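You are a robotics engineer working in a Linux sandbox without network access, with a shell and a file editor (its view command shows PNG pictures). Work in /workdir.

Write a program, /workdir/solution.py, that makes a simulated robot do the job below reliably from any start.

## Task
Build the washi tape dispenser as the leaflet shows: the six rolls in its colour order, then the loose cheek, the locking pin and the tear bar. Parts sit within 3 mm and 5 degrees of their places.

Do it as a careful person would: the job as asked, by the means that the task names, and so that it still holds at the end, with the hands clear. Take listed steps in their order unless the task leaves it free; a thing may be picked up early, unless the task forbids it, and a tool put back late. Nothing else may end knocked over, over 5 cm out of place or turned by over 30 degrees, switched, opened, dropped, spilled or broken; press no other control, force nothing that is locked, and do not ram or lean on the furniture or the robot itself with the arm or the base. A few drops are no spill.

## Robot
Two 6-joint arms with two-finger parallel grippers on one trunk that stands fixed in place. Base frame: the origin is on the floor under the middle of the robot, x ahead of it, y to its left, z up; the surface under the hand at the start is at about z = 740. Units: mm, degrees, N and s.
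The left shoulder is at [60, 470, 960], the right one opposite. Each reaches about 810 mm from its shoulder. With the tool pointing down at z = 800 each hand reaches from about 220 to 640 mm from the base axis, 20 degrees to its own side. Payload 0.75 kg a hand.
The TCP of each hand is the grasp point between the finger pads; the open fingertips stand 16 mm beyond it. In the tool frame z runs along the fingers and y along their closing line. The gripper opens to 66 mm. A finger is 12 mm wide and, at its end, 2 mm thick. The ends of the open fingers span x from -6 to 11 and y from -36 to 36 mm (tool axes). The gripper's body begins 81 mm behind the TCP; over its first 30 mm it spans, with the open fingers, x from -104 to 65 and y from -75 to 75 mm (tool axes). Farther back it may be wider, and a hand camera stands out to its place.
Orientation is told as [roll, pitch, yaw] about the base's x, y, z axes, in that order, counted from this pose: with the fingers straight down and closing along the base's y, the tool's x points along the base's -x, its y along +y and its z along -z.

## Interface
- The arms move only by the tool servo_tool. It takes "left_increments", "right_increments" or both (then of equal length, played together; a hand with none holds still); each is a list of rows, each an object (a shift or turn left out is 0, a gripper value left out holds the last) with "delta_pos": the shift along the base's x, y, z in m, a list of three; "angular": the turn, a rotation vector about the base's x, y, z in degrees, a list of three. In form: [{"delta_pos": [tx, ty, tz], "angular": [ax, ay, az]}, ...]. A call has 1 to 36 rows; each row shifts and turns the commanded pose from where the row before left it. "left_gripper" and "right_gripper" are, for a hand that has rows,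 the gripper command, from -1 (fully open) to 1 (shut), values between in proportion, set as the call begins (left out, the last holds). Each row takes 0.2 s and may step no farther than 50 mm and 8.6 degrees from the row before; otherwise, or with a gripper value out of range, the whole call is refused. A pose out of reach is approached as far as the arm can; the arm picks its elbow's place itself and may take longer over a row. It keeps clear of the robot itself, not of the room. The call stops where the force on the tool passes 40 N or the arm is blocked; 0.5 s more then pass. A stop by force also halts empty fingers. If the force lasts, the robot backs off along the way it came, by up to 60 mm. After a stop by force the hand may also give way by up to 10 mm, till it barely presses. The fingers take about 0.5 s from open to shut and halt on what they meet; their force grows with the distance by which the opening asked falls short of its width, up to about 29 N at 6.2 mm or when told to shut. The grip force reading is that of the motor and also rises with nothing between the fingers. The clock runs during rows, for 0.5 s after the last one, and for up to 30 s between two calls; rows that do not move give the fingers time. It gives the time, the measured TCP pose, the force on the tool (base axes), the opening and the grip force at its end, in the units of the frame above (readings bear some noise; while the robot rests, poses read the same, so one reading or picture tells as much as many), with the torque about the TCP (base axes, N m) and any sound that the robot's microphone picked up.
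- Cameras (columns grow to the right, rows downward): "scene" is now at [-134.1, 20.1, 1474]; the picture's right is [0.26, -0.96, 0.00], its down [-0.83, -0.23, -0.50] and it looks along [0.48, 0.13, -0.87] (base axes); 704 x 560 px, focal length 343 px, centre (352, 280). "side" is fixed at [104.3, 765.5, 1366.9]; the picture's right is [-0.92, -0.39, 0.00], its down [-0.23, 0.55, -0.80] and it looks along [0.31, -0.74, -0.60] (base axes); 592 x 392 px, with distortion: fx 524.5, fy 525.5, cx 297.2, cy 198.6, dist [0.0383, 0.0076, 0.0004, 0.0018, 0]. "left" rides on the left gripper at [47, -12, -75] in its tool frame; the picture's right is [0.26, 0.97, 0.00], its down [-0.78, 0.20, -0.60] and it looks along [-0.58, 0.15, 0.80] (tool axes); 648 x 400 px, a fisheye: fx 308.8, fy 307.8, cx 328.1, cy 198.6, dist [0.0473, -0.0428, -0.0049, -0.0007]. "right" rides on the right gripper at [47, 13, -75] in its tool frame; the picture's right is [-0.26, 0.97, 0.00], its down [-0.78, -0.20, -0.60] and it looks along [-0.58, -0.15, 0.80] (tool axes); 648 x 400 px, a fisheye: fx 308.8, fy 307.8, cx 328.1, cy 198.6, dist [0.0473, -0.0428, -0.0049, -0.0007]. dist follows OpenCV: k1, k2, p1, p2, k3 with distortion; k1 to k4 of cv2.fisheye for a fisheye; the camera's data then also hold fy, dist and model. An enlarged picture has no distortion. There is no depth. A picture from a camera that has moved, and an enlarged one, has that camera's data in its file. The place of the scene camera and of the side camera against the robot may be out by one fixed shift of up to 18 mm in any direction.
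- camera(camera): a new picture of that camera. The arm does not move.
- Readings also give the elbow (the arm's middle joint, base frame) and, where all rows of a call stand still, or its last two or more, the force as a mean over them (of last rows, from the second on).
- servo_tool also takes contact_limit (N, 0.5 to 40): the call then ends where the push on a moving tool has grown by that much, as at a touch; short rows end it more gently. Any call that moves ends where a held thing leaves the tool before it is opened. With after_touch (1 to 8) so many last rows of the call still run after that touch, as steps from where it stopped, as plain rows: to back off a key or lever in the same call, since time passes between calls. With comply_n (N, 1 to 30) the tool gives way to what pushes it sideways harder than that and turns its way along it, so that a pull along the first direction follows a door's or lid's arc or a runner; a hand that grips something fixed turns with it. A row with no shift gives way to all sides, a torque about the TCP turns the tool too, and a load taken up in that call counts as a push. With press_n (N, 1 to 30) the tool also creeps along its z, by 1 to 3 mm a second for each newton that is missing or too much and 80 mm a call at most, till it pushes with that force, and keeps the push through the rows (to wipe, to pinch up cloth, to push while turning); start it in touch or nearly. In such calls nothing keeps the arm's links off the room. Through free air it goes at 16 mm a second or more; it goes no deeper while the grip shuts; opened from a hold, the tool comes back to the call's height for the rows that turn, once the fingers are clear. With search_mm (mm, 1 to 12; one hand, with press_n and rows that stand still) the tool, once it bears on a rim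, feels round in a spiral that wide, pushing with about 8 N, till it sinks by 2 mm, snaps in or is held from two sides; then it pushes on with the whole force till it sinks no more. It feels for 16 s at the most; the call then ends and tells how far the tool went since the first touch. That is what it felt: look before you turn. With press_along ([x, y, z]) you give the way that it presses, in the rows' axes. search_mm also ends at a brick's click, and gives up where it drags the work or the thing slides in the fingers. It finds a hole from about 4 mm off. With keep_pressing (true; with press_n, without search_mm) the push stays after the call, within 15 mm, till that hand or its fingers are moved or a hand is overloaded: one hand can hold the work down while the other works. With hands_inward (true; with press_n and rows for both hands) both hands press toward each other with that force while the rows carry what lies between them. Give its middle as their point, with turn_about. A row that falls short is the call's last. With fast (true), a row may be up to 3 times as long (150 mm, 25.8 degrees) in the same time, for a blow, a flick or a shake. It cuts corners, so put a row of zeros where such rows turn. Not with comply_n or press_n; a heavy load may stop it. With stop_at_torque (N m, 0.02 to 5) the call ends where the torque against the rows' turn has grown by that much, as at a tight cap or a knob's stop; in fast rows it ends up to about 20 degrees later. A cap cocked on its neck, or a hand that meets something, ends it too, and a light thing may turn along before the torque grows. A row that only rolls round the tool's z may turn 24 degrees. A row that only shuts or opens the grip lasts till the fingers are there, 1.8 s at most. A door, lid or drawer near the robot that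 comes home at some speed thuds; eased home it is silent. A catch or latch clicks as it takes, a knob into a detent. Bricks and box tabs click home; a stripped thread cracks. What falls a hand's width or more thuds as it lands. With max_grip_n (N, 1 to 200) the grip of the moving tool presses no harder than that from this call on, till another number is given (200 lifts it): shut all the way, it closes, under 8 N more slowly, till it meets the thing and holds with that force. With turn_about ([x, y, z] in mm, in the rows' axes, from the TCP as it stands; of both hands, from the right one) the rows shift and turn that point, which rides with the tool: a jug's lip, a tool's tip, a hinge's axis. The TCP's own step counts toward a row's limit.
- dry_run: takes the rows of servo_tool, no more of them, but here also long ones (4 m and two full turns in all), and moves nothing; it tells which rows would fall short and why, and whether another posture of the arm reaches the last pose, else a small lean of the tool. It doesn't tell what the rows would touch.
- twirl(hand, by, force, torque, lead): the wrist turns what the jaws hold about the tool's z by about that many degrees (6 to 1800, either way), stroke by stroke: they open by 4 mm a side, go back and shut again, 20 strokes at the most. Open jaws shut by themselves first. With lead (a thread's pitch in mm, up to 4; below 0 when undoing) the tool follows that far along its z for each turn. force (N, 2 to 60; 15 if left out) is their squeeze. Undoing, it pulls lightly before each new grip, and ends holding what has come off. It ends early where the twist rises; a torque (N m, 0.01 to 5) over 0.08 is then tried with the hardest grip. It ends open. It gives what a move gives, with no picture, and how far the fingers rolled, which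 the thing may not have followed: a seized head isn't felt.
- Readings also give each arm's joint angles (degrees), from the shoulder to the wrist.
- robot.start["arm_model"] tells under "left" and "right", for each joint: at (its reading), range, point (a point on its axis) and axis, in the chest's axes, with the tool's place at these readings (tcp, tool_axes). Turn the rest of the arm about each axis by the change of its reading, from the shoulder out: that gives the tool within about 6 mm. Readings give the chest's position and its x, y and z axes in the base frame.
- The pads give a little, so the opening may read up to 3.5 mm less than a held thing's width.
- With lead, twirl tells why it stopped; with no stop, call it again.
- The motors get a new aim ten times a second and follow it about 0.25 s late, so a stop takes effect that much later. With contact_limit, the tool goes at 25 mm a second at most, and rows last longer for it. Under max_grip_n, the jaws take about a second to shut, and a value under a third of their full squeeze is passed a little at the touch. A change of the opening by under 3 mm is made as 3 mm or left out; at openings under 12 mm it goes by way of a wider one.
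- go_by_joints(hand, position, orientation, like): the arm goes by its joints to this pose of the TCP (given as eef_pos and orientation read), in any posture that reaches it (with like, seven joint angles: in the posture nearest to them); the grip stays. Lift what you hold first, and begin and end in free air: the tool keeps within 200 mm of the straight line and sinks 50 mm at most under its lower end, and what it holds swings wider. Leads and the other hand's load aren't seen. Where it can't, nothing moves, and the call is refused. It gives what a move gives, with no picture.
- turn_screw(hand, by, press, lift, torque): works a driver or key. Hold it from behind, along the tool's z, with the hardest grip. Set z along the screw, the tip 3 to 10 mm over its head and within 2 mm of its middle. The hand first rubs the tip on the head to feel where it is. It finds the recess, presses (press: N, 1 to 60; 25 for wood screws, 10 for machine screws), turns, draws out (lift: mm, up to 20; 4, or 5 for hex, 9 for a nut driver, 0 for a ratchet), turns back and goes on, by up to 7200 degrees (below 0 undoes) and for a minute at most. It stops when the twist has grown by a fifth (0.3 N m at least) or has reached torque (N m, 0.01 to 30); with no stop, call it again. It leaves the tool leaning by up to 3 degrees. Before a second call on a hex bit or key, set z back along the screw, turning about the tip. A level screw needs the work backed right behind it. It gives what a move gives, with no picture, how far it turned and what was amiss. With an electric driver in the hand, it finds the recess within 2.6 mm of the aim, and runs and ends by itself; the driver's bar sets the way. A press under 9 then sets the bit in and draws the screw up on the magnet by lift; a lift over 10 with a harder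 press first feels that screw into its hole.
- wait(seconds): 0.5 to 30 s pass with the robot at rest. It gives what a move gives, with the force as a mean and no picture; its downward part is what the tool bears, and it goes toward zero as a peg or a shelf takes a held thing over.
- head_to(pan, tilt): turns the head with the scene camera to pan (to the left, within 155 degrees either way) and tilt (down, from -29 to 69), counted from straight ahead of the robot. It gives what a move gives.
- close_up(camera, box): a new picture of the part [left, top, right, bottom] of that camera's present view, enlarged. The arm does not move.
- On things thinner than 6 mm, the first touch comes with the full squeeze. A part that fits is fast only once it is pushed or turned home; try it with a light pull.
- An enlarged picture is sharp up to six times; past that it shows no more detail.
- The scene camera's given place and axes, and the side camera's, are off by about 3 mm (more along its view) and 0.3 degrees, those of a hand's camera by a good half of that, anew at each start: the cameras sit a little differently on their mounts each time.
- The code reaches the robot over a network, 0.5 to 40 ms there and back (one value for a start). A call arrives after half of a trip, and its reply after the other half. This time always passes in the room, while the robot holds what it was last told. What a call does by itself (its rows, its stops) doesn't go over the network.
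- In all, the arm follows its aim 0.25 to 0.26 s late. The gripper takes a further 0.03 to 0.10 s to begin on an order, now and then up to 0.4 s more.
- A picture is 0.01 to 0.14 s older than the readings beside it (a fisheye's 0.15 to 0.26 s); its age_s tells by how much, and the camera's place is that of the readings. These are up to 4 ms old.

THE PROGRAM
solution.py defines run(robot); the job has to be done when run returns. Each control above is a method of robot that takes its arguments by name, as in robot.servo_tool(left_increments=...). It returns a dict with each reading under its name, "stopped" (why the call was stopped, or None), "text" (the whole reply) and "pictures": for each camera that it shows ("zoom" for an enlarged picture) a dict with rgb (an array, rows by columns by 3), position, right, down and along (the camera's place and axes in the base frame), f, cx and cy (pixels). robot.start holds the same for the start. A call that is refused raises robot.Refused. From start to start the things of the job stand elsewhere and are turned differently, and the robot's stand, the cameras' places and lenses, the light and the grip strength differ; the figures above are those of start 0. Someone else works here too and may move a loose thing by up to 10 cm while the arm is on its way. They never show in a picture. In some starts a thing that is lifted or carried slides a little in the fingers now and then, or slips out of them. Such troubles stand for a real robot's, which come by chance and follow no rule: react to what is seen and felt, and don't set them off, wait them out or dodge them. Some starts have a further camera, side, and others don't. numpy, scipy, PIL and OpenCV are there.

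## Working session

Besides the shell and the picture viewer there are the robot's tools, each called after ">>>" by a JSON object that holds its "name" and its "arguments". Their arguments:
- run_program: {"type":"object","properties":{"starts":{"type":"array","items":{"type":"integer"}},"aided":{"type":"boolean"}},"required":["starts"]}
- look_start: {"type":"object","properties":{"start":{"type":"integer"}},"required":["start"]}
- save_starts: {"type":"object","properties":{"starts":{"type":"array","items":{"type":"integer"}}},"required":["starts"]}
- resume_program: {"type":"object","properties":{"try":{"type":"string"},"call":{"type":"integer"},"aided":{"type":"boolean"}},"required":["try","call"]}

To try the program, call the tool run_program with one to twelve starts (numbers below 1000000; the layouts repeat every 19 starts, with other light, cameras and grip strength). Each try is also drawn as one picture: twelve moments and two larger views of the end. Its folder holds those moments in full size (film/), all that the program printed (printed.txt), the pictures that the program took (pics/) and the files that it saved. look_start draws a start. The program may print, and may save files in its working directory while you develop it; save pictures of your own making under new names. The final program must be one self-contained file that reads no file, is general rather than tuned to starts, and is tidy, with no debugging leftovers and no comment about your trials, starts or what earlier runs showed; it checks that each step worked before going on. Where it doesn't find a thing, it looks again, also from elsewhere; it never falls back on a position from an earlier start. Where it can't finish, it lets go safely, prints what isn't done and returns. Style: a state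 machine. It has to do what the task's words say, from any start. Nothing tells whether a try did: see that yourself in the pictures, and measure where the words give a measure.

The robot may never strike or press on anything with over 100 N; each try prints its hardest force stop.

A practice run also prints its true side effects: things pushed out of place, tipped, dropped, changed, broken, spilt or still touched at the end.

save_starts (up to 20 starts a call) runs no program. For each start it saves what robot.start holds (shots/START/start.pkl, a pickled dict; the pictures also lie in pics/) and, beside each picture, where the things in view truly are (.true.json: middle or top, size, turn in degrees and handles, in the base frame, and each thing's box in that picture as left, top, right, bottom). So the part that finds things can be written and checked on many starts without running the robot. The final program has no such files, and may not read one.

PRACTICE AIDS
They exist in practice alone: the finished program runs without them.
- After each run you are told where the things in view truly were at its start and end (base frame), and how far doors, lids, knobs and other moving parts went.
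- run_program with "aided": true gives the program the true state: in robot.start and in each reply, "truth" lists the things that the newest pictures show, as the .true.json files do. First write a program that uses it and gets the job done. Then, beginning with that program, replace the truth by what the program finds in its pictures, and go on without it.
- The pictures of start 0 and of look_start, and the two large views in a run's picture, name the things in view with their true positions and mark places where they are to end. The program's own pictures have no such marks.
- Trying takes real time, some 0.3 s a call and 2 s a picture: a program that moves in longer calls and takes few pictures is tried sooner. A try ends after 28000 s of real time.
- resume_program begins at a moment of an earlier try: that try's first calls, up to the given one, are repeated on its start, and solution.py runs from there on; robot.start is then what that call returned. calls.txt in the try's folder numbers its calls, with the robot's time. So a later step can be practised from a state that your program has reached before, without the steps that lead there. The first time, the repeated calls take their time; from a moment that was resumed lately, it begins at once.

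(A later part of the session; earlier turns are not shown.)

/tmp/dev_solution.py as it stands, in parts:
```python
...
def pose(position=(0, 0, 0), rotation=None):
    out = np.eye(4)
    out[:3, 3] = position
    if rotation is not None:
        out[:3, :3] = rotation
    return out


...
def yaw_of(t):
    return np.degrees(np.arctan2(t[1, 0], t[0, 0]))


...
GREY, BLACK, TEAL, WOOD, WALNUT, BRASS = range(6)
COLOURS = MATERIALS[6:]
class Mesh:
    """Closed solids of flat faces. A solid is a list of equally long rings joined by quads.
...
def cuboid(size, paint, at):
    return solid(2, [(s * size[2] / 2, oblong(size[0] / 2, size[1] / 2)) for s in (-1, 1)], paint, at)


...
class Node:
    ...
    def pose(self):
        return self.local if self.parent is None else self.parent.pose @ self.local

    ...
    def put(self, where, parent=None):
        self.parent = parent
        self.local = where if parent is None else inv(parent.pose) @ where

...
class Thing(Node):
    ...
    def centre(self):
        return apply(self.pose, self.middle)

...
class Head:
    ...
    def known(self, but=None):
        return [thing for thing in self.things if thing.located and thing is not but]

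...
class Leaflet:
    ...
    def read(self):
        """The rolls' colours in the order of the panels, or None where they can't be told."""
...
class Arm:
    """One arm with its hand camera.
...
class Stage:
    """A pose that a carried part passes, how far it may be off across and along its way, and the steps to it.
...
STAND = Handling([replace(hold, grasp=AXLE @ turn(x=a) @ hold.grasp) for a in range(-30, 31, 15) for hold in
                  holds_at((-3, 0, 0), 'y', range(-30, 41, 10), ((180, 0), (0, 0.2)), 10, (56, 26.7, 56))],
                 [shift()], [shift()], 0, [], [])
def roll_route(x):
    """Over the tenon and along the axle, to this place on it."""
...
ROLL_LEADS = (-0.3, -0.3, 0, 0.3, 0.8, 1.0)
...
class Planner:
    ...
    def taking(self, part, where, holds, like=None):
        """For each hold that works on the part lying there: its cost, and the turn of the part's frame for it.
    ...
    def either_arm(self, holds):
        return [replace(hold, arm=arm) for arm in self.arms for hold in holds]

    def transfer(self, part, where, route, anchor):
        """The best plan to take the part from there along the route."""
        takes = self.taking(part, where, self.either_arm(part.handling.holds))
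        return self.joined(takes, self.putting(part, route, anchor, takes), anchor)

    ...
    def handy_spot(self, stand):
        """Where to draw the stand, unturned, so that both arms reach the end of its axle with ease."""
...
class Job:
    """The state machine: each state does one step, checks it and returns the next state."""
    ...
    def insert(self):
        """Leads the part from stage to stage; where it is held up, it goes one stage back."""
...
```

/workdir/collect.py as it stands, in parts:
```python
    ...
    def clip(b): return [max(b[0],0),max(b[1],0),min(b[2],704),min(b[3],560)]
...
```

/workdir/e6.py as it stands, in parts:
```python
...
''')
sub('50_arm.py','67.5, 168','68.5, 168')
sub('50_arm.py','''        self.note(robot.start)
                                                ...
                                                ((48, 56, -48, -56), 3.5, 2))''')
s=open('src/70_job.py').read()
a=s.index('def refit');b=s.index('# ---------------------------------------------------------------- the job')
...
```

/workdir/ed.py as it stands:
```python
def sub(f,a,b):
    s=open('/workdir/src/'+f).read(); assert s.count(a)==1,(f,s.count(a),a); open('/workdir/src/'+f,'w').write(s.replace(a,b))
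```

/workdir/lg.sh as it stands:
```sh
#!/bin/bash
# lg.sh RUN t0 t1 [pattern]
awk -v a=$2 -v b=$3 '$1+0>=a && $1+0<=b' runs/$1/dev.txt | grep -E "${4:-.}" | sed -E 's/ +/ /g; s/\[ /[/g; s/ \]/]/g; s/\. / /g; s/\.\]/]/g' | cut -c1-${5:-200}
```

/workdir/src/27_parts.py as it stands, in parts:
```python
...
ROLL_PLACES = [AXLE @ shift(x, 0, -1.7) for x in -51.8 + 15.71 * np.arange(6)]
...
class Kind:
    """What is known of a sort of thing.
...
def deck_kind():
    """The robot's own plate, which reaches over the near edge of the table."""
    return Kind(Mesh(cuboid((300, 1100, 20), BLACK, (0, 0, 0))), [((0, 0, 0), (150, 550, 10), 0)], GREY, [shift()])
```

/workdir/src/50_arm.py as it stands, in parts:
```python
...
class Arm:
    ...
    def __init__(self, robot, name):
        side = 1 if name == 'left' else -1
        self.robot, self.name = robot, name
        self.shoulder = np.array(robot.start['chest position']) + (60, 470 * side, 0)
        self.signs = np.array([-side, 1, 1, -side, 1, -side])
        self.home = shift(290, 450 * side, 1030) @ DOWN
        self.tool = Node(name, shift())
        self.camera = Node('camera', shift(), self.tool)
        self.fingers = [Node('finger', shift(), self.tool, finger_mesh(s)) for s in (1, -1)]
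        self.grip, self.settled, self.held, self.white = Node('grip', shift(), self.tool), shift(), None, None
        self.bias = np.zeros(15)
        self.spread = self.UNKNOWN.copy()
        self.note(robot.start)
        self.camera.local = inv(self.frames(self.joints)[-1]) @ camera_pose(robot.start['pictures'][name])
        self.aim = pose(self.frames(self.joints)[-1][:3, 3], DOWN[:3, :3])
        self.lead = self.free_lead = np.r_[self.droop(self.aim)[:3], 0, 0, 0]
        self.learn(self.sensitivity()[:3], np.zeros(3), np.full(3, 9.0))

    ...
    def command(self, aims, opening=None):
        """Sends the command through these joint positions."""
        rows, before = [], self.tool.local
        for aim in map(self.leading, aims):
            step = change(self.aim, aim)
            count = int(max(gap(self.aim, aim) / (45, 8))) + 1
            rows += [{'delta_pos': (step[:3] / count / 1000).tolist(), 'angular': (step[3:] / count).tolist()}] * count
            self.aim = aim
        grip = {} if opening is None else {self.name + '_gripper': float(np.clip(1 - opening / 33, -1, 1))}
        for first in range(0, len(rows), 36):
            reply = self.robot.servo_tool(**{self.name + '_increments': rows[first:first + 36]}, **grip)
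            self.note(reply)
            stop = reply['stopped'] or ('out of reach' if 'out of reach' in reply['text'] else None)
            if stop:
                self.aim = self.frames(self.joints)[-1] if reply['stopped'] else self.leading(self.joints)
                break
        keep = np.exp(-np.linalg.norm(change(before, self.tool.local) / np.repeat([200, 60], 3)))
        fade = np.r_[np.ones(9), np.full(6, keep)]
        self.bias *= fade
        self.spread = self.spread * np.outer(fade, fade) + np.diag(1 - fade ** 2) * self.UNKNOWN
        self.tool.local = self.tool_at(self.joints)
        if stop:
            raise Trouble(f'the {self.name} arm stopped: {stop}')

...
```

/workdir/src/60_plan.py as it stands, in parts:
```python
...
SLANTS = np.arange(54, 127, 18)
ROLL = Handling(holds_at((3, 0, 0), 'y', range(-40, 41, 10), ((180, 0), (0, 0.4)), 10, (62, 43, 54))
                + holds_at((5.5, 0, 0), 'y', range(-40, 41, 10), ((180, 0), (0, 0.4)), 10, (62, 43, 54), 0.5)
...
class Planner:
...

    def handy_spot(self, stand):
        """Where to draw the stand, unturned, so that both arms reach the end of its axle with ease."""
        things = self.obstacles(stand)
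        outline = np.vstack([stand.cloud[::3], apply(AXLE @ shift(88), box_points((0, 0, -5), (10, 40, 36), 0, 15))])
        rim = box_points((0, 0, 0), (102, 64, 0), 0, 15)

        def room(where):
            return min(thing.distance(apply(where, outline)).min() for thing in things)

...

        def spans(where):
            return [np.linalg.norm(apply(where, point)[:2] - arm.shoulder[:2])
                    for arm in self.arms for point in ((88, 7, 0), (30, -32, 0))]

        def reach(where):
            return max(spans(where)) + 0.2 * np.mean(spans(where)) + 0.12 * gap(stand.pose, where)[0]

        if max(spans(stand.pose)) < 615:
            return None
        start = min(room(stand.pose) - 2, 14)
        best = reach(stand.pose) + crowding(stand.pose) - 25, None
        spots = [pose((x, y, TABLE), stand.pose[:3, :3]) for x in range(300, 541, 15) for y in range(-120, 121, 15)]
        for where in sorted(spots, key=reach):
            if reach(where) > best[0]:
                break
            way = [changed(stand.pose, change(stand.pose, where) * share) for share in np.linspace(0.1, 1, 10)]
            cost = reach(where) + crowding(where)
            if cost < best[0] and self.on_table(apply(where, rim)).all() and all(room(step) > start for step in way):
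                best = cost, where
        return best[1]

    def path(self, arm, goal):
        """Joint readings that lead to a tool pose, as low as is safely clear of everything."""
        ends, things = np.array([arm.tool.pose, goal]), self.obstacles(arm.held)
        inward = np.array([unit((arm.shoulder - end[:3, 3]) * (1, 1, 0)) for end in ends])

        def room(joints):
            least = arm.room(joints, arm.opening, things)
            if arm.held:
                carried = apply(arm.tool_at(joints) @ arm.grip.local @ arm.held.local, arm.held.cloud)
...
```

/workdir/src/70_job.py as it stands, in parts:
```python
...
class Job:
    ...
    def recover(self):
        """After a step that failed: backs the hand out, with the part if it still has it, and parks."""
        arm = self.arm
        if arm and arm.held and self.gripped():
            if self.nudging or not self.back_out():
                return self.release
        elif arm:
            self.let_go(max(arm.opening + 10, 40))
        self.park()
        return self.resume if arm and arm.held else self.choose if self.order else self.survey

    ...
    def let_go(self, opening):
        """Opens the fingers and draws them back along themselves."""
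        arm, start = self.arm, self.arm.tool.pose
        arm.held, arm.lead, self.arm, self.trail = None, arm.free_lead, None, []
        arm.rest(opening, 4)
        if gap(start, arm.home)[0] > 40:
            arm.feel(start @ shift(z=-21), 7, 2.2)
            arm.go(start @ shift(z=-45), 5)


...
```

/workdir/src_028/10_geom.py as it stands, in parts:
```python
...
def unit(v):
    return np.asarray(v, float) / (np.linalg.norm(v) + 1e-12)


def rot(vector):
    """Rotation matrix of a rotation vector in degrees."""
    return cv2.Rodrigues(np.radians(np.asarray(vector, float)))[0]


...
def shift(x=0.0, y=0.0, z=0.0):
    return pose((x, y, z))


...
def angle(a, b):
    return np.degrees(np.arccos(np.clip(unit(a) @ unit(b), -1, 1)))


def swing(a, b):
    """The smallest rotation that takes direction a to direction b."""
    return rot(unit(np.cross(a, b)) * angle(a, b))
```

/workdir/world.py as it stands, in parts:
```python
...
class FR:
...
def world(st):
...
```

```bash
cd /workdir && cp -r src src_035 && python3 - <<'EOF'
from ed import sub
sub('27_parts.py', '''    """The robot's own plate, which reaches over the near edge of the table."""
    return Kind(Mesh(cuboid((300, 1100, 20), BLACK, (0, 0, 0))), [((0, 0, 0), (150, 550, 10), 0)], GREY, [shift()])''', '''    """The robot's own plate, which reaches over the near edge of the table. The hands keep a berth from it."""
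    return Kind(Mesh(cuboid((300, 1100, 20), BLACK, (0, 0, 0))), [((0, 0, 0), (154, 550, 10), 0)], GREY, [shift()])''')
s=open('src/60_plan.py').read().replace('(62, 43, 54)','(54, 43, 54)'); open('src/60_plan.py','w').write(s)
sub('10_geom.py','''

def swing(a, b):
    """The smallest rotation that takes direction a to direction b."""
    return rot(unit(np.cross(a, b)) * angle(a, b))
''','')
sub('50_arm.py', '''        self.bias = np.zeros(15)
        self.spread = self.UNKNOWN.copy()
''', '''        self.bias, self.spread, self.shut = np.zeros(15), self.UNKNOWN.copy(), False
''')
sub('50_arm.py', '''        grip = {} if opening is None else {self.name + '_gripper': float(np.clip(1 - opening / 33, -1, 1))}
''', '''        if opening is not None:
            self.shut, grip[self.name + '_gripper'] = opening == 0, float(np.clip(1 - opening / 33, -1, 1))
''')
sub('50_arm.py', "rows, before = [], self.tool.local", "rows, grip, before = [], {}, self.tool.local")
sub('70_job.py', "self.let_go(max(arm.opening + 10, 40))", "self.let_go(max(arm.opening + 10, 40) if arm.shut else None)")
sub('70_job.py', '"""Opens the fingers and draws them back along themselves."""', '"""Opens the fingers, if an opening is given, and draws them back along themselves."""')
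EOF
python3 build.py; (DRAW=1 timeout 550 python3 p1.py > p1_new.txt; diff <(sed 's/ [0-9]*s$//' p1_new.txt) <(sed 's/ [0-9]*s$//' p1_now.txt)); tail -40 runs/035_start168/calls.txt | head -0; awk '{print $4}' runs/035_start168/calls.txt | uniq -c | tail -42 | tr '\n' ' ' | sed -E 's/ +/ /g'
```

```text
2133 lines
2c2
<  1  354  107   -93 | l3.1 l1.0 l1.4 r2.4 l1.1 r1.1 r1.1 l0.4 l0.0 540 470 572 607
---
>  1  354  107   -93 | l2.3 l1.0 l1.3 r2.4 l1.0 l1.1 r1.1 l0.4 l0.0 540 470 572 607
4c4
<  3  387  -21   -48 | r1.3 r1.3 lT8.1r0.7 r0.9 r5.2 r2.1 r1.5 r6.6 l0.2 676 625 551 518
---
>  3  387  -21   -48 | r1.3 r1.3 lT8.1r0.7 r0.9 r4.3 r1.3 r1.5 r6.6 l0.2 676 625 551 518
7c7
<  6  396   57   -44 | r1.8 l4.3l1.0 l4.3l1.0 r1.4 l4.3 r1.2 r1.7 l1.4 l0.0 619 567 620 588
---
>  6  396   57   -44 | r1.8 l4.3l1.0 l4.3l1.0 r1.3 l4.3 r1.2 r1.7 l1.4 l0.0 619 567 620 588
12,13c12,13
< 11  405   75   -76 | r3.0 l2.4 l2.4 r2.4 l2.4 r1.1 r0.4 l0.8 l0.0 94.0 left 0.8
< 12  330  -45    94 | r2.2 l0.9 l0.8 r1.3 l0.8 r1.3 r3.7 l0.4 l0.4 105.0 right 0.3
---
> 11  405   75   -76 | r3.0 l2.4 l2.4 r2.2 l2.4 r1.1 r0.4 l0.8 l0.0 94.0 left 0.8
> 12  330  -45    94 | r2.2 l0.9 l0.8 r1.3 l0.7 r1.3 r3.7 l0.4 l0.4 105.0 right 0.3
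15,16c15,16
< 14  465   15   -19 | r4.0 r2.9 r4.9 r3.5 r3.1 r3.0 r8.2 l8.1 l1.0 55.0 left 0.9
< 15  375   15  -144 | r1.3 l0.8 l0.8 r0.6 l0.9 r0.6 r1.3 l0.4 l0.0 102.0 left 0.5
---
> 14  465   15   -19 | r4.0 r2.9 r4.6 r3.3 r3.0 r3.0 r8.2 l8.1 l1.0 55.0 left 0.9
> 15  375   15  -144 | r1.2 l0.8 l0.8 r0.6 l0.9 r0.6 r1.3 l0.4 l0.0 102.0 left 0.5
18c18
< 17  345  -45    82 | rT10.5l1.2 l1.1 l1.9 r3.7 l0.8 l2.8 rT10.1l0.2 l0.4 l1.5 104.0 left 0.2
---
> 17  345  -45    82 | rT12.9r3.4 l0.9 l1.7 r2.4 l0.7 l2.7 rT10.1l0.2 l0.4 l1.5 104.0 left 0.2
 4 servo_tool 1 close_up 2 servo_tool 1 close_up 9 servo_tool 4 close_up 2 servo_tool 1 close_up 2 servo_tool 1 close_up 17 servo_tool 2 close_up 7 servo_tool 2 close_up 3 servo_tool 2 close_up 3 servo_tool 2 close_up 4 servo_tool 2 close_up 8 servo_tool 2 close_up 10 servo_tool 12 close_up 1 servo_tool 1 close_up 1 servo_tool 1 close_up 15 servo_tool 2 close_up 10 servo_tool 2 close_up 8 servo_tool 2 close_up 6 servo_tool 2 close_up 4 servo_tool 2 close_up 3 servo_tool 2 close_up 17 servo_tool 4 close_up 
```

>>> {"name": "run_program", "arguments": {"starts": [168,166,163,182,188,207,185,192,174,187,172,177]}}

```text
start 168: the program ran to its end; ended at 927 s after 563 calls; force stops 0; side effects: none; picture: runs/037_start168/film.png
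truly, at the start (base frame, mm): dispenser stand middle [528.0, -29.0, 782.0], turned 63.0 degrees; washi roll middle [411.0, -292.0, 767.0], turned -94.0 degrees; washi roll middle [337.0, 183.0, 767.0], turned -91.0 degrees; washi roll middle [340.0, 293.0, 767.0], turned -91.0 degrees; washi roll middle [407.0, -347.0, 767.0], turned -94.0 degrees; washi roll middle [339.0, 238.0, 767.0], turned -91.0 degrees; washi roll middle [414.0, -237.0, 767.0], turned -94.0 degrees; loose cheek middle [535.0, -258.0, 776.0], turned -82.0 degrees; locking pin middle [476.0, 238.0, 790.0], turned -77.0 degrees; tear bar middle [455.0, 334.0, 776.0], turned -77.0 degrees; roll rest middle [339.0, 238.0, 745.0], turned -91.0 degrees; parts block middle [460.0, 312.0, 753.0], turned -77.0 degrees; roll rest middle [411.0, -292.0, 745.0], turned -94.0 degrees; leaflet middle [751.0, 40.0, 873.0], turned -93.0 degrees
truly, at the end (base frame, mm): dispenser stand middle [342.0, -50.0, 782.0], turned 67.0 degrees; washi roll middle [315.0, -94.0, 794.0], turned -23.0 degrees; washi roll middle [321.0, -81.0, 794.0], turned -23.0 degrees; washi roll middle [327.0, -67.0, 794.0], turned -23.0 degrees; washi roll middle [334.0, -51.0, 794.0], turned 157.0 degrees; washi roll middle [340.0, -36.0, 794.0], turned 159.0 degrees; washi roll middle [346.0, -22.0, 794.0], turned -23.0 degrees; loose cheek middle [380.0, 85.0, 748.0], turned 41.0 degrees; locking pin middle [476.0, 238.0, 790.0], turned -77.0 degrees; tear bar middle [455.0, 334.0, 776.0], turned -77.0 degrees; roll rest middle [345.0, 239.0, 745.0], turned -92.0 degrees; parts block middle [460.0, 312.0, 753.0], turned -77.0 degrees; leaflet middle [751.0, 40.0, 873.0], turned -93.0 degrees; roll rest middle [409.0,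 -292.0, 745.0], turned -95.0 degrees
[cheek c521 n64] carry: the right arm stopped: stopped in row 7 (right hand): the held thing left the tool; the commanded pose is now the measured one
[cheek c562 n70] insert: the right arm cannot reach on with the cheek
[cheek c562 n70] recover: the right arm cannot reach there
[cheek c562 n70] recover: the right arm cannot reach there
[cheek c562 n70] recover: the right arm cannot reach there
[cheek c562 n70] recover: the right arm cannot reach there
[cheek c562 n70] recover: the right arm cannot reach there
[cheek c562 n70] recover: the right arm cannot reach there
[cheek c562 n70] recover: the right arm cannot reach there
[cheek c562 n70] recover: the right arm cannot reach there
[cheek c562 n70] recover: the right arm cannot reach there
[cheek c562 n70] recover: the right arm cannot reach there
[cheek c562 n70] recover: the right arm cannot reach there
[cheek c562 n70] recover: the right arm cannot reach there
[cheek c562 n70] recover: the right arm cannot reach there
[cheek c562 n70] recover: the right arm cannot reach there
[cheek c562 n70] recover: the right arm cannot reach there
[cheek c562 n70] recover: the right arm cannot reach there
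[cheek c562 n70] recover: the right arm cannot reach there
[cheek c562 n70] recover: the right arm cannot reach there
[cheek c562 n70] recover: the right arm cannot reach there
[cheek c562 n70] recover: the right arm cannot reach there
[cheek c562 n70] recover: the right arm cannot reach there
[cheek c562 n70] recover: the right arm cannot reach there
[cheek c562 n70] recover: the right arm cannot reach there
[cheek c562 n70] recover: the right arm cannot reach there
[cheek c562 n70] recover: the right arm cannot reach there
[cheek c562 n70] recover: the right arm cannot reach there
Not in place: cheek, pin, tear bar
calls 563 looks 70 cpu 147

start 166: the program ran to its end; ended at 1680 s after 958 calls; force stops 0; side effects: none; picture: runs/037_start166/film.png
truly, at the start (base frame, mm): dispenser stand middle [513.0, 42.0, 782.0], turned -19.0 degrees; washi roll middle [609.0, -238.0, 767.0], turned -58.0 degrees; washi roll middle [312.0, 19.0, 767.0], turned -43.0 degrees; washi roll middle [232.0, 95.0, 767.0], turned -43.0 degrees; washi roll middle [638.0, -285.0, 767.0], turned -58.0 degrees; washi roll middle [272.0, 57.0, 767.0], turned -43.0 degrees; washi roll middle [579.0, -192.0, 767.0], turned -58.0 degrees; loose cheek middle [688.0, -113.0, 776.0], turned -28.0 degrees; locking pin middle [457.0, 298.0, 790.0], turned -22.0 degrees; tear bar middle [366.0, 335.0, 776.0], turned -22.0 degrees; roll rest middle [272.0, 57.0, 745.0], turned -43.0 degrees; roll rest middle [609.0, -238.0, 745.0], turned -58.0 degrees; parts block middle [387.0, 327.0, 753.0], turned -22.0 degrees
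truly, at the end (base frame, mm): dispenser stand middle [467.0, 20.0, 782.0], turned -19.0 degrees; washi roll middle [421.0, 43.0, 794.0], turned 71.0 degrees; washi roll middle [435.0, 39.0, 794.0], turned 71.0 degrees; washi roll middle [450.0, 33.0, 794.0], turned 71.0 degrees; washi roll middle [464.0, 28.0, 794.0], turned 71.0 degrees; washi roll middle [480.0, 23.0, 794.0], turned 71.0 degrees; washi roll middle [495.0, 17.0, 794.0], turned 71.0 degrees; loose cheek middle [508.0, 3.0, 788.0], turned -19.0 degrees; locking pin middle [522.0, 8.0, 798.0], turned 73.0 degrees; tear bar middle [445.0, -6.0, 800.0], turned -19.0 degrees; parts block middle [387.0, 327.0, 753.0], turned -22.0 degrees
[blue roll c56 n7] insert: the stand is not where it was
[blue roll c99 n12] insert: the stand is not where it was
[blue roll c148 n17] insert: the stand is not where it was
[blue roll c198 n18] prepare: no arm can take the blue roll
The dispenser is built.
calls 958 looks 117 cpu 231

start 163: the program ran to its end; ended at 1075 s after 632 calls; force stops 0; side effects: none; picture: runs/037_start163/film.png
truly, at the start (base frame, mm): dispenser stand middle [498.0, 59.0, 782.0], turned -76.0 degrees; washi roll middle [256.0, -111.0, 767.0], turned -114.0 degrees; washi roll middle [285.0, 160.0, 767.0], turned -124.0 degrees; washi roll middle [347.0, 251.0, 767.0], turned -124.0 degrees; washi roll middle [233.0, -161.0, 767.0], turned -115.0 degrees; washi roll middle [316.0, 205.0, 767.0], turned -124.0 degrees; washi roll middle [279.0, -61.0, 767.0], turned -114.0 degrees; loose cheek middle [372.0, -202.0, 776.0], turned -124.0 degrees; locking pin middle [517.0, 291.0, 790.0], turned -76.0 degrees; tear bar middle [493.0, 386.0, 776.0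], turned -76.0 degrees; roll rest middle [316.0, 205.0, 745.0], turned -124.0 degrees; roll rest middle [256.0, -111.0, 745.0], turned -114.0 degrees; parts block middle [498.0, 364.0, 753.0], turned -76.0 degrees; leaflet middle [723.0, 104.0, 873.0], turned -92.0 degrees
truly, at the end (base frame, mm): dispenser stand middle [411.0, 76.0, 782.0], turned -76.0 degrees; washi roll middle [405.0, 128.0, 794.0], turned 14.0 degrees; washi roll middle [409.0, 112.0, 794.0], turned 14.0 degrees; washi roll middle [413.0, 97.0, 794.0], turned 14.0 degrees; washi roll middle [417.0, 82.0, 794.0], turned 14.0 degrees; washi roll middle [420.0, 67.0, 794.0], turned 13.0 degrees; washi roll middle [424.0, 51.0, 794.0], turned 14.0 degrees; loose cheek middle [419.0, 34.0, 788.0], turned -76.0 degrees; locking pin middle [431.0, 23.0, 798.0], turned 25.0 degrees; tear bar middle [377.0, 81.0, 800.0], turned -76.0 degrees; parts block middle [498.0, 365.0, 753.0], turned -76.0 degrees; roll rest middle [313.0, 207.0, 745.0], turned -124.0 degrees; roll rest middle [254.0, -110.0, 745.0], turned -115.0 degrees
The dispenser is built.
calls 632 looks 82 cpu 165

start 182: the program ran to its end; ended at 992 s after 583 calls; force stops 0; side effects: none; picture: runs/037_start182/film.png
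truly, at the start (base frame, mm): dispenser stand middle [498.0, 59.0, 782.0], turned -76.0 degrees; washi roll middle [256.0, -111.0, 767.0], turned -114.0 degrees; washi roll middle [285.0, 160.0, 767.0], turned -124.0 degrees; washi roll middle [347.0, 251.0, 767.0], turned -124.0 degrees; washi roll middle [233.0, -161.0, 767.0], turned -115.0 degrees; washi roll middle [316.0, 205.0, 767.0], turned -124.0 degrees; washi roll middle [279.0, -61.0, 767.0], turned -114.0 degrees; loose cheek middle [372.0, -202.0, 776.0], turned -124.0 degrees; locking pin middle [517.0, 291.0, 790.0], turned -76.0 degrees; tear bar middle [493.0, 386.0, 776.0], turned -76.0 degrees; roll rest middle [256.0, -111.0, 745.0], turned -114.0 degrees; roll rest middle [316.0, 205.0, 745.0], turned -124.0 degrees; parts block middle [498.0, 364.0, 753.0], turned -76.0 degrees
truly, at the end (base frame, mm): dispenser stand middle [411.0, 76.0, 782.0], turned -76.0 degrees; washi roll middle [405.0, 128.0, 794.0], turned 14.0 degrees; washi roll middle [409.0, 114.0, 794.0], turned 14.0 degrees; washi roll middle [413.0, 98.0, 794.0], turned 14.0 degrees; washi roll middle [416.0, 83.0, 794.0], turned 14.0 degrees; washi roll middle [420.0, 67.0, 794.0], turned 14.0 degrees; washi roll middle [424.0, 52.0, 794.0], turned 14.0 degrees; loose cheek middle [418.0, 33.0, 788.0], turned -76.0 degrees; locking pin middle [431.0, 24.0, 798.0], turned 24.0 degrees; tear bar middle [378.0, 79.0, 800.0], turned 104.0 degrees; parts block middle [497.0, 365.0, 753.0], turned -76.0 degrees; roll rest middle [313.0, 207.0, 745.0], turned -126.0 degrees; roll rest middle [257.0, -112.0, 745.0], turned -114.0 degrees
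The dispenser is built.
calls 583 looks 79 cpu 157

start 188: the program ran to its end; ended at 1179 s after 693 calls; force stops 0; side effects: none; picture: runs/037_start188/film.png
truly, at the start (base frame, mm): dispenser stand middle [378.0, 54.0, 782.0], turned 82.0 degrees; washi roll middle [232.0, -125.0, 767.0], turned -92.0 degrees; washi roll middle [271.0, 302.0, 767.0], turned -69.0 degrees; washi roll middle [232.0, 405.0, 767.0], turned -69.0 degrees; washi roll middle [230.0, -180.0, 767.0], turned -92.0 degrees; washi roll middle [252.0, 353.0, 767.0], turned -69.0 degrees; washi roll middle [233.0, -70.0, 767.0], turned -92.0 degrees; loose cheek middle [512.0, -142.0, 776.0], turned -64.0 degrees; locking pin middle [452.0, 333.0, 790.0], turned -91.0 degrees; tear bar middle [453.0, 431.0, 776.0], turned -91.0 degrees; roll rest middle [232.0, -125.0, 745.0], turned -92.0 degrees; roll rest middle [252.0, 353.0, 745.0], turned -69.0 degrees; parts block middle [453.0, 409.0, 753.0], turned -91.0 degrees; leaflet middle [652.0, 166.0, 873.0], turned -94.0 degrees
truly, at the end (base frame, mm): dispenser stand middle [339.0, -40.0, 782.0], turned 83.0 degrees; washi roll middle [326.0, -91.0, 794.0], turned -7.0 degrees; washi roll middle [328.0, -76.0, 794.0], turned 173.0 degrees; washi roll middle [330.0, -60.0, 794.0], turned 173.0 degrees; washi roll middle [331.0, -44.0, 794.0], turned -7.0 degrees; washi roll middle [334.0, -28.0, 794.0], turned 173.0 degrees; washi roll middle [335.0, -13.0, 794.0], turned -7.0 degrees; loose cheek middle [348.0, 2.0, 788.0], turned 83.0 degrees; locking pin middle [339.0, 16.0, 798.0], turned -84.0 degrees; tear bar middle [370.0, -55.0, 800.0], turned -97.0 degrees; roll rest middle [256.0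, 355.0, 745.0], turned -69.0 degrees; parts block middle [451.0, 409.0, 753.0], turned -91.0 degrees; roll rest middle [228.0, -124.0, 745.0], turned -93.0 degrees
The dispenser is built.
calls 693 looks 88 cpu 192

start 207: the simulator could not run this start; take another

start 185: the simulator could not run this start; take another

start 192: the program ran to its end; ended at 1005 s after 595 calls; force stops 0; side effects: none; picture: runs/037_start192/film.png
truly, at the start (base frame, mm): dispenser stand middle [496.0, 44.0, 782.0], turned -81.0 degrees; washi roll middle [556.0, -205.0, 767.0], turned -75.0 degrees; washi roll middle [347.0, 129.0, 767.0], turned -14.0 degrees; washi roll middle [240.0, 155.0, 767.0], turned -14.0 degrees; washi roll middle [570.0, -259.0, 767.0], turned -75.0 degrees; washi roll middle [293.0, 142.0, 767.0], turned -14.0 degrees; washi roll middle [541.0, -152.0, 767.0], turned -75.0 degrees; loose cheek middle [647.0, -92.0, 776.0], turned -49.0 degrees; locking pin middle [448.0, 203.0, 790.0], turned -42.0 degrees; tear bar middle [375.0, 269.0, 776.0], turned -42.0 degrees; roll rest middle [293.0, 142.0, 745.0], turned -14.0 degrees; parts block middle [392.0, 254.0, 753.0], turned -42.0 degrees; roll rest middle [556.0, -205.0, 745.0], turned -75.0 degrees; leaflet middle [603.0, 332.0, 873.0], turned -30.0 degrees
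truly, at the end (base frame, mm): dispenser stand middle [446.0, 59.0, 782.0], turned -82.0 degrees; washi roll middle [445.0, 111.0, 794.0], turned 8.0 degrees; washi roll middle [447.0, 95.0, 794.0], turned 9.0 degrees; washi roll middle [450.0, 81.0, 794.0], turned 9.0 degrees; washi roll middle [452.0, 64.0, 794.0], turned 8.0 degrees; washi roll middle [454.0, 48.0, 794.0], turned 9.0 degrees; washi roll middle [457.0, 33.0, 794.0], turned 9.0 degrees; loose cheek middle [449.0, 16.0, 788.0], turned -82.0 degrees; locking pin middle [461.0, 5.0, 798.0], turned 75.0 degrees; tear bar middle [412.0, 67.0, 800.0], turned -82.0 degrees; parts block middle [392.0, 253.0, 753.0], turned -42.0 degrees; leaflet middle [603.0, 332.0, 873.0], turned -30.0 degrees; roll rest middle [294.0, 145.0, 745.0], turned -12.0 degrees
The dispenser is built.
calls 595 looks 79 cpu 167

start 174: the program ran to its end; ended at 1225 s after 735 calls; force stops 0; side effects: none; picture: runs/037_start174/film.png
truly, at the start (base frame, mm): dispenser stand middle [387.0, -21.0, 782.0], turned -48.0 degrees; washi roll middle [243.0, -319.0, 767.0], turned -79.0 degrees; washi roll middle [266.0, 126.0, 767.0], turned -82.0 degrees; washi roll middle [251.0, 235.0, 767.0], turned -82.0 degrees; washi roll middle [254.0, -373.0, 767.0], turned -79.0 degrees; washi roll middle [258.0, 180.0, 767.0], turned -82.0 degrees; washi roll middle [233.0, -265.0, 767.0], turned -79.0 degrees; loose cheek middle [435.0, -264.0, 776.0], turned -101.0 degrees; locking pin middle [388.0, 171.0, 790.0], turned -90.0 degrees; tear bar middle [389.0, 269.0, 776.0], turned -90.0 degrees; roll rest middle [258.0, 180.0, 745.0], turned -82.0 degrees; roll rest middle [243.0, -319.0,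 745.0], turned -79.0 degrees; parts block middle [389.0, 246.0, 753.0], turned -90.0 degrees
truly, at the end (base frame, mm): dispenser stand middle [368.0, 13.0, 782.0], turned -48.0 degrees; washi roll middle [338.0, 55.0, 794.0], turned 42.0 degrees; washi roll middle [349.0, 43.0, 794.0], turned 42.0 degrees; washi roll middle [360.0, 32.0, 794.0], turned 42.0 degrees; washi roll middle [370.0, 20.0, 794.0], turned 42.0 degrees; washi roll middle [381.0, 9.0, 794.0], turned -138.0 degrees; washi roll middle [391.0, -3.0, 794.0], turned 42.0 degrees; loose cheek middle [394.0, -22.0, 788.0], turned -48.0 degrees; locking pin middle [410.0, -23.0, 798.0], turned 22.0 degrees; tear bar middle [336.0, -1.0, 800.0], turned 132.0 degrees; roll rest middle [242.0, -320.0, 745.0], turned -79.0 degrees; parts block middle [389.0, 246.0, 753.0], turned -90.0 degrees; roll rest middle [259.0, 181.0, 745.0], turned -82.0 degrees
The dispenser is built.
calls 735 looks 93 cpu 186

start 187: the program ran to its end; ended at 1183 s after 702 calls; force stops 0; side effects: none; picture: runs/037_start187/film.png
truly, at the start (base frame, mm): dispenser stand middle [528.0, -29.0, 782.0], turned 63.0 degrees; washi roll middle [411.0, -292.0, 767.0], turned -94.0 degrees; washi roll middle [337.0, 183.0, 767.0], turned -91.0 degrees; washi roll middle [340.0, 293.0, 767.0], turned -91.0 degrees; washi roll middle [407.0, -347.0, 767.0], turned -94.0 degrees; washi roll middle [339.0, 238.0, 767.0], turned -91.0 degrees; washi roll middle [414.0, -237.0, 767.0], turned -94.0 degrees; loose cheek middle [535.0, -258.0, 776.0], turned -82.0 degrees; locking pin middle [477.0, 238.0, 790.0], turned -77.0 degrees; tear bar middle [455.0, 334.0, 776.0], turned -77.0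 degrees; roll rest middle [411.0, -292.0, 745.0], turned -94.0 degrees; roll rest middle [339.0, 238.0, 745.0], turned -91.0 degrees; parts block middle [460.0, 312.0, 753.0], turned -77.0 degrees
truly, at the end (base frame, mm): dispenser stand middle [339.0, -46.0, 782.0], turned 63.0 degrees; washi roll middle [309.0, -89.0, 794.0], turned -27.0 degrees; washi roll middle [316.0, -75.0, 794.0], turned -27.0 degrees; washi roll middle [323.0, -61.0, 794.0], turned -27.0 degrees; washi roll middle [330.0, -48.0, 794.0], turned -28.0 degrees; washi roll middle [337.0, -33.0, 794.0], turned -27.0 degrees; washi roll middle [344.0, -19.0, 794.0], turned -27.0 degrees; loose cheek middle [360.0, -9.0, 788.0], turned 63.0 degrees; locking pin middle [357.0, 7.0, 798.0], turned -42.0 degrees; tear bar middle [362.0, -71.0, 800.0], turned -117.0 degrees; roll rest middle [409.0, -292.0, 745.0], turned -94.0 degrees; parts block middle [460.0, 311.0, 753.0], turned -77.0 degrees; roll rest middle [338.0, 239.0, 745.0], turned -92.0 degrees
The dispenser is built.
calls 702 looks 91 cpu 186

start 172: the simulator could not run this start; take another

start 177: the program ran to its end; ended at 960 s after 555 calls; force stops 0; side effects: none; picture: runs/037_start177/film.png
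truly, at the start (base frame, mm): dispenser stand middle [396.0, 57.0, 782.0], turned -44.0 degrees; washi roll middle [250.0, -263.0, 767.0], turned -79.0 degrees; washi roll middle [297.0, 246.0, 767.0], turned -109.0 degrees; washi roll middle [333.0, 350.0, 767.0], turned -109.0 degrees; washi roll middle [260.0, -317.0, 767.0], turned -79.0 degrees; washi roll middle [315.0, 298.0, 767.0], turned -109.0 degrees; washi roll middle [240.0, -209.0, 767.0], turned -79.0 degrees; loose cheek middle [495.0, -201.0, 776.0], turned -51.0 degrees; locking pin middle [430.0, 251.0, 790.0], turned -98.0 degrees; tear bar middle [443.0, 348.0, 776.0], turned -98.0 degrees; roll rest middle [250.0, -263.0, 745.0], turned -79.0 degrees; roll rest middle [315.0, 298.0, 745.0], turned -109.0 degrees; parts block middle [440.0, 325.0, 753.0], turned -98.0 degrees; leaflet middle [682.0, -40.0, 873.0], turned -90.0 degrees
truly, at the end (base frame, mm): dispenser stand middle [396.0, 57.0, 782.0], turned -44.0 degrees; washi roll middle [363.0, 99.0, 794.0], turned 46.0 degrees; washi roll middle [374.0, 88.0, 794.0], turned -134.0 degrees; washi roll middle [385.0, 77.0, 794.0], turned -134.0 degrees; washi roll middle [397.0, 66.0, 794.0], turned 46.0 degrees; washi roll middle [408.0, 55.0, 794.0], turned 46.0 degrees; washi roll middle [420.0, 44.0, 794.0], turned 46.0 degrees; loose cheek middle [425.0, 26.0, 788.0], turned -44.0 degrees; locking pin middle [440.0, 24.0, 798.0], turned 13.0 degrees; tear bar middle [365.0, 44.0, 800.0], turned -43.0 degrees; roll rest middle [311.0, 299.0, 745.0], turned -109.0 degrees; parts block middle [440.0, 325.0, 753.0], turned -98.0 degrees; roll rest middle [254.0, -262.0, 745.0], turned -81.0 degrees
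The dispenser is built.
calls 555 looks 78 cpu 171
```

```bash
cd /workdir; awk '/c521|call 521/{f=1} f' runs/037_start168/dev.txt | head -42 | sed -E 's/ +/ /g; s/\[ /[/g' | cut -c1-230; python3 - <<'EOF'
import pickle,numpy as np
np.set_printoptions(precision=1,suppress=True,linewidth=200)
M=pickle.load(open('/workdir/runs/037_start168/moves.pkl','rb'))
for m in M[-5:]: print(m[0],m[1],m[2],m[3],m[4])
EOF
```

```text
 836.3 == recover cheek call 521
 844.7 feel False 5 [3.9 3.9 -12.5 1.3 -2.5 -0.5] F [3.5, 1.6, -1.0]
 859.1 travel right 47 miss [2.4 1.8 -1.5 -1.2 4.2 0.3] lead [-1.6 -0.7 -15. 0.3 -1.7 -0.4]
 859.1 == choose cheek call 531
 859.1 inspect 65 blue roll [-0.3 0. -0. ] yellow roll [-1. 0. -0.] red roll [-1.5 0. -0. ] green roll [-0.2 0. -0. ] purple roll [0.4 0. -0. ] orange roll [-0.2 0. -0. ]
 859.1 found 66 [-0. -0. -6.8 0.2 -0.2 0. ] missing []
 859.1 == prepare cheek call 537
 859.1 plan right 9.7 stand [42. 7. 56.3] lean 16 17 cpu 1.1
 859.1 == pick cheek call 537
 875.0 travel right 47 miss [-2.8 2.3 0.2 1.1 -3.6 -0.1] lead [0.8 -2.3 -15.3 -0.5 1.2 -0. ]
 875.0 look 67 c540 | che 0.95/563 || grip tool [-1.5 -2.3 1.3 0.1 0.3 -0. ] w 50.0
 877.9 look 68 c542 | che 0.96/676 || grip tool [0.5 0.1 0.5 -0.2 0.6 -0.1] w 50.0
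 888.5 feel True 7 [0.2 0.1 0.3 0.2 -0.2 0.1] F [1.1, 0.9, 1.9]
 892.9 feel True 2 [0.7 -0.5 -1.4 -0. 0. -0. ] F [6.7, 2.7, -3.0]
 892.9 == carry cheek call 552
 912.1 travel right 72 miss [1.8 -2.4 7.6 0.7 3.5 -0.4] lead [0. 1.1 -22.5 -1.3 -0.9 0. ]
 912.1 look 69 c556 | sta 0.63/266 || grip [0.4 -2. -0.2 -0. -0.3 -0.1] tool [2.3 -0.7 0.4 -0. -0.1 0.2] at [98. 2.4 94.8] [2.5 0.5 -0.2] w 15.2
 912.1 == insert cheek call 556
 919.9 feel False 5 [10.1 13.5 45.3 1.5 2.7 -0.1] F [-8.3, -12.0, 2.8]
 919.9 look 70 c562 | sta 0.93/229 | che 0.90/594 || grip [0.6 -0.8 1.4 0. -2.1 -0.3] tool [0.6 -0.2 0.7 -0. -0. 0.1] at [98.5 2. 101.8] [1. -0.1 0.3] w 15.2
 919.9 TROUBLE Trouble('the right arm cannot reach on with the cheek')
 919.9 == recover cheek call 562
 919.9 TROUBLE Trouble('the right arm cannot reach there')
 919.9 == recover cheek call 562
 919.9 TROUBLE Trouble('the right arm cannot reach there')
 919.9 == recover cheek call 562
 919.9 TROUBLE Trouble('the right arm cannot reach there')
 919.9 == recover cheek call 562
 919.9 TROUBLE Trouble('the right arm cannot reach there')
 919.9 == recover cheek call 562
 919.9 TROUBLE Trouble('the right arm cannot reach there')
 919.9 == recover cheek call 562
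 919.9 TROUBLE Trouble('the right arm cannot reach there')
 919.9 == recover cheek call 562
 919.9 TROUBLE Trouble('the right arm cannot reach there')
 919.9 == recover cheek call 562
 919.9 TROUBLE Trouble('the right arm cannot reach there')
 919.9 == recover cheek call 562
 919.9 TROUBLE Trouble('the right arm cannot reach there')
 919.9 == recover cheek call 562
 919.9 TROUBLE Trouble('the right arm cannot reach there')
 919.9 == recover cheek call 562
right 912.1 [  22.6   44.4   75.1    7.6   73.6 -166.2] [ 59.5  64.5  28.6 -13.4  83.   84.3] [ 58.2  67.4  20.7 -10.   88.7  81.8]
right 914.8 [ 58.2  67.4  20.7 -10.   88.7  81.8] [ 58.3  64.9  26.9 -10.4  85.1  82.8] [58.2 67.5 23.5 -9.9 87.4 81.8]
right 916.1 [58.2 67.5 23.5 -9.9 87.4 81.8] [ 58.3  64.9  26.9 -10.4  85.1  82.7] [ 58.2  68.   22.5 -10.   87.6  81.9]
right 917.5 [ 58.2  68.   22.5 -10.   87.6  81.9] [ 58.3  64.9  26.9 -10.4  85.1  82.7] [ 58.2  67.7  20.  -10.   89.2  81.8]
right 918.8 [ 58.2  67.7  20.  -10.   89.2  81.8] [ 58.3  64.9  26.9 -10.4  85.1  82.7] [ 58.2  67.2  23.8 -10.   86.9  82.1]
```

```bash
cd /workdir && ./lg.sh 037_start166 0 420 "look|plan|TROUBLE|found|== (resume|recover|draw|search)" 200 | head -50
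```

```text
 16.7 found 1 [0 -0 -1.8 0.1 0.2 -0] missing []
 16.7 == draw_near blue roll call 19
 16.7 plan right 13.8 stand [-23.8 7 55.2] lean 21 44 cpu 1.1
 42.1 look 3 c23 | blu 0.87/651 || grip tool [0.4 -2.8 3.3 -1.9 -2.9 1] w 54.1
 45.3 look 4 c25 | blu 0.90/864 || grip tool [0.6 1.3 0.7 -0.4 0 -0.1] w 54.1
 63.6 look 5 c38 | sta 0.86/672 | blu 0.92/777 || grip [0.1 -0.7 -0 0 0.1 -0] tool [-1.1 1.7 -3.5 0 1.2 0.2] at [87.4 8.2 95.7] [39.8 1.9 0.1] w 42.2
 76.3 look 6 c49 | sta 0.82/729 || grip [-0.3 -0.3 -0.1 0 -0 -0] tool [-0.5 0.6 -0.3 0.3 -0.5 -0] at [84.2 7.1 55.9] [40.4 -0.5 -0.1] w 42.2
 84.2 look 7 c56 | sta 0.69/83 || grip [0 0 0 0 0 0] tool [0 0 0 0 0 0] at [46.1 6.7 55.8] [39.9 0.2 -0.1] w 42.2
 84.2 TROUBLE Trouble('the stand is not where it was')
 84.2 == recover blue roll call 56
 113.3 == resume blue roll call 72
 113.3 look 9 c79 | blu 0.92/773 || grip [1.1 0.5 0.3 -0 0.2 0] tool [0 0 0 0 0 0] w 42.2
 113.3 plan right 14.4 stand [-23.8 7 55.2] lean 0 44 cpu 3.0
 129.0 look 10 c83 | sta 0.85/633 || grip [-0.9 -0.3 -0.5 0 -0.3 -0] tool [0.4 0.6 -1.1 0.1 0.3 0.3] at [86.1 3.8 100.4] [40.3 -0.1 0.6] w 42.2
 138.1 look 11 c91 | sta 0.81/717 || grip [-0 -0 0 0 0 -0] tool [-0.5 0.4 0.1 0.2 -0.4 0] at [82.9 6.2 56.2] [40.4 -0.2 0.5] w 42.2
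 147.1 look 12 c99 | sta 0.82/108 || grip [0 0 0 0 0 0] tool [0 0 0 0 0 0] at [47.6 7.5 56.3] [39.8 -0.1 -0.1] w 42.2
 147.1 TROUBLE Trouble('the stand is not where it was')
 147.1 == recover blue roll call 99
 184.2 == resume blue roll call 122
 184.2 look 14 c129 || grip [0.8 0.1 0.5 0 0.2 0] tool [0 0 0 0 0 0] w 42.2
 184.2 plan right 15.6 stand [-23.8 7 55.2] lean 1 44 cpu 7.3
 204.2 look 15 c133 | sta 0.86/635 || grip [-1 -0.1 -0.6 0 -0.2 -0] tool [0.5 -0.1 -0.2 -0 0.3 0.2] at [87.8 3.9 102.3] [40.2 -0.3 1] w 42.2
 214.0 look 16 c139 | sta 0.82/721 || grip [-0 0 -0.1 -0 -0.1 -0] tool [-0.4 0.5 0.2 0.2 -0.5 0] at [83.1 6.1 56] [40.2 -0.2 0.1] w 42.2
 226.2 look 17 c148 | sta 0.84/103 || grip [0 0 0 0 0 0] tool [0 0 0 0 0 0] at [47.6 6.5 56] [40.1 -0 -0] w 42.2
 226.2 TROUBLE Trouble('the stand is not where it was')
 226.2 == recover blue roll call 148
 268.1 == resume blue roll call 170
 292.5 plan right 0.9 table [380 -60 762.4] lean 0 1 cpu 0.3
 313.7 == draw_near blue roll call 198
 313.7 TROUBLE Trouble('no arm can take the blue roll')
 313.7 == recover blue roll call 198
 313.7 found 20 [0 -0 -1.8 0.1 0.2 -0] missing []
 313.7 == draw_near blue roll call 205
 341.4 look 21 c208 | sta 0.94/1769 || grip tool [-1.1 -7.6 -1.1 2.2 -2.5 -1] w 55.9
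 345.1 look 22 c210 | sta 0.94/1846 || grip tool [0.2 -0.3 -0.1 0.3 0.1 0] w 55.9
 392.0 == draw_near blue roll call 242
 392.0 plan right 16.9 table [460 -140 761.2] lean 40 50 cpu 5.2
 415.2 look 24 c246 | blu 0.81/601 || grip tool [-2.1 -2.1 1.2 -1 -0.6 0.4] w 54.1
 418.9 look 25 c248 | blu 0.75/755 || grip tool [0.2 0.1 -0.1 -0.1 0.1 0] w 54.1
```

```bash
cd /workdir && cat > w1.py <<'EOF'
import sys,glob,pickle,numpy as np,os
np.set_printoptions(precision=1,suppress=True,linewidth=200)
exec('\n\n'.join(open(f).read() for f in sorted(glob.glob('/workdir/%s/[1-8]*.py'%os.environ.get('SRC','src')))))
class R: pass
def state(run,k):
    """job with the things as they were at look number k of the run"""
    r=R(); r.start=pickle.load(open('/workdir/shots/0/start.pkl','rb')); r.Refused=Exception
    job=Job(r); L=pickle.load(open(f'/workdir/runs/{run}/looks.pkl','rb')); v=[x for x in L if x['n']>=k][0]
    for t,(loc,par) in zip(job.head.things,v['things']):
        t.local=loc; t.parent=job.stand if par=='stand' else None
    for a in job.arms:
        b=[x for x in L if x['n']<=v['n'] and x['arm']==a.name]
        if b: a.bias=b[-1]['bias'].copy()
    job.planner.on_table=lambda p:p[...,0]>250
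    for c,place,lead in zip(COLOURS,ROLL_PLACES,ROLL_LEADS):
        job.rolls[c].place,job.rolls[c].route=place,roll_route(place[0,3]+lead)
    return job
EOF
cat > /tmp/a.py <<'EOF'
exec(open('/workdir/w1.py').read())
for run in ('037_start166','033_start147','028_start128'):
    job=state(run,0); S=job.stand; P=job.planner
    w=P.handy_spot(S); print(run,S.pose[:2,3],yaw_of(S.pose),None if w is None else w[:2,3])
    if w is not None:
        takes=P.taking(S,S.pose,P.either_arm(STAND.holds)); print(len(takes),sorted(round(c,1) for c,_ in takes.values())[:5]); pl=P.transfer(S,S.pose,[Stage(S.pose),Stage(w)],P.table); print(pl.cost)
    print([ (t.name,t.centre.round()) for t in job.head.known() if t.name in('rest','leaflet','block','cheek')])
# elbow statistics
import re
rows=[]
for f in sorted(glob.glob('/workdir/runs/0[23]*/moves.pkl')):
    if f.split('/')[3][:3]<'022': continue
    M=pickle.load(open(f,'rb'))
    for m in M:
        if m[8]==1 and m[10]: rows.append((m[3][2],np.linalg.norm(m[12][:3])))
rows=np.array(rows)
for a,b in ((20,27),(27,30),(30,33),(33,36),(36,40),(40,45),(45,55),(55,80),(80,170)):
    s=rows[(rows[:,0]>=a)&(rows[:,0]<b),1]
    if len(s): print(a,b,len(s),np.percentile(s,[50,75,90]), (s>2.2).mean().round(2))
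EOF
python3 /tmp/a.py
```

```text
037_start166 [512.7  37.9] -19.052821428267702 None
[('cheek', array([ 687., -118.,  776.])), ('block', array([386., 324., 753.])), ('rest', array([ 608., -243.,  745.])), ('rest', array([271.,  53., 745.])), ('leaflet', array([796., 154., 872.]))]
033_start147 [512.8  42.8] -19.092988323960835 [465.  15.]
32 [np.float64(0.4), np.float64(0.4), np.float64(0.5), np.float64(0.7), np.float64(1.0)]
0.8872246941839618
[('cheek', array([ 688., -113.,  776.])), ('block', array([386., 330., 753.])), ('rest', array([ 607., -239.,  745.])), ('rest', array([271.,  58., 745.])), ('leaflet', array([810., 159., 872.]))]
028_start128 [512.3  43. ] -18.929212462946012 [465.  15.]
32 [np.float64(0.4), np.float64(0.4), np.float64(0.5), np.float64(0.7), np.float64(1.0)]
0.8799907179780003
[('cheek', array([ 687., -112.,  776.])), ('block', array([385., 329., 753.])), ('rest', array([ 603., -230.,  745.])), ('rest', array([271.,  58., 745.])), ('leaflet', array([796., 160., 872.]))]
20 27 11 [ 3.5  7.5 10.3] 0.55
27 30 14 [1.2 1.7 3.5] 0.21
30 33 11 [4.4 6.2 6.8] 0.55
33 36 30 [4.2 5.5 6.4] 0.77
36 40 80 [2.1 3.3 5.1] 0.48
40 45 315 [2.1 3.3 4.3] 0.49
45 55 2284 [1.5 2.5 3.8] 0.3
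55 80 9597 [1.1 1.6 2.5] 0.14
80 170 3114 [1.  1.5 2.3] 0.11
```

```bash
cd /workdir && cat > /tmp/b.py <<'EOF'
import sys; sys.path.insert(0,'/workdir')
import world
from world import *
import inspect as I
src=open('/workdir/src/60_plan.py').read()
a=src.index('    def handy_spot'); b=src.index('    def path')
code='class P2(Planner):\n'+src[a:b].replace("- 25, None","- 0, None; base = best[0]; sp = max(spans(stand.pose))").replace("return best[1]","return best[1], base - best[0], sp, best[1] is not None and max(spans(best[1]))").replace("if max(spans(stand.pose)) < 615:","if False:")
exec(code)
for st in (2,3,6,14,16,17,4,7):
    out=[]
    for d in ((0,0),(6,0),(-6,0),(0,6),(0,-6),(0,-12),(12,0)):
        T=world(st);r=FR(st);arms=[Arm(r,'left'),Arm(r,'right')];P=P2(arms,lambda:list(T.values()),lambda p:p[...,0]>250);S=T['stand']
        for k,t in T.items():
            if k!='deck': t.put(shift(*d)@t.pose)
        w,g,sp,sp2=P.handy_spot(S)
        out.append('%d>%d g%d'%(sp,sp2,g))
    print(st,' | '.join(out),flush=True)
EOF
python3 /tmp/b.py
```

```text
2 685>653 g20 | 689>663 g17 | 681>653 g18 | 681>653 g17 | 690>653 g19 | 694>664 g18 | 693>663 g20
3 676>640 g24 | 679>640 g26 | 672>628 g26 | 671>628 g27 | 681>640 g26 | 686>652 g24 | 683>640 g27
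6 620>609 g11 | 624>609 g15 | 616>609 g7 | 624>609 g15 | 623>609 g14 | 628>609 g18 | 628>609 g19
14 728>684 g28 | 732>695 g28 | 723>684 g29 | 732>684 g35 | 724>695 g22 | 720>695 g17 | 736>695 g30
16 724>608 g118 | 728>608 g122 | 720>608 g113 | 728>608 g122 | 719>608 g113 | 715>608 g109 | 732>608 g126
17 692>589 g84 | 695>597 g84 | 689>589 g84 | 697>589 g89 | 686>589 g80 | 681>589 g75 | 697>597 g84
4 752>642 g96 | 755>629 g102 | 749>629 g93 | 757>642 g97 | 746>629 g98 | 741>629 g96 | 758>629 g108
7 719>627 g85 | 722>627 g89 | 716>627 g82 | 724>627 g84 | 714>627 g83 | 709>613 g87 | 725>627 g92
```

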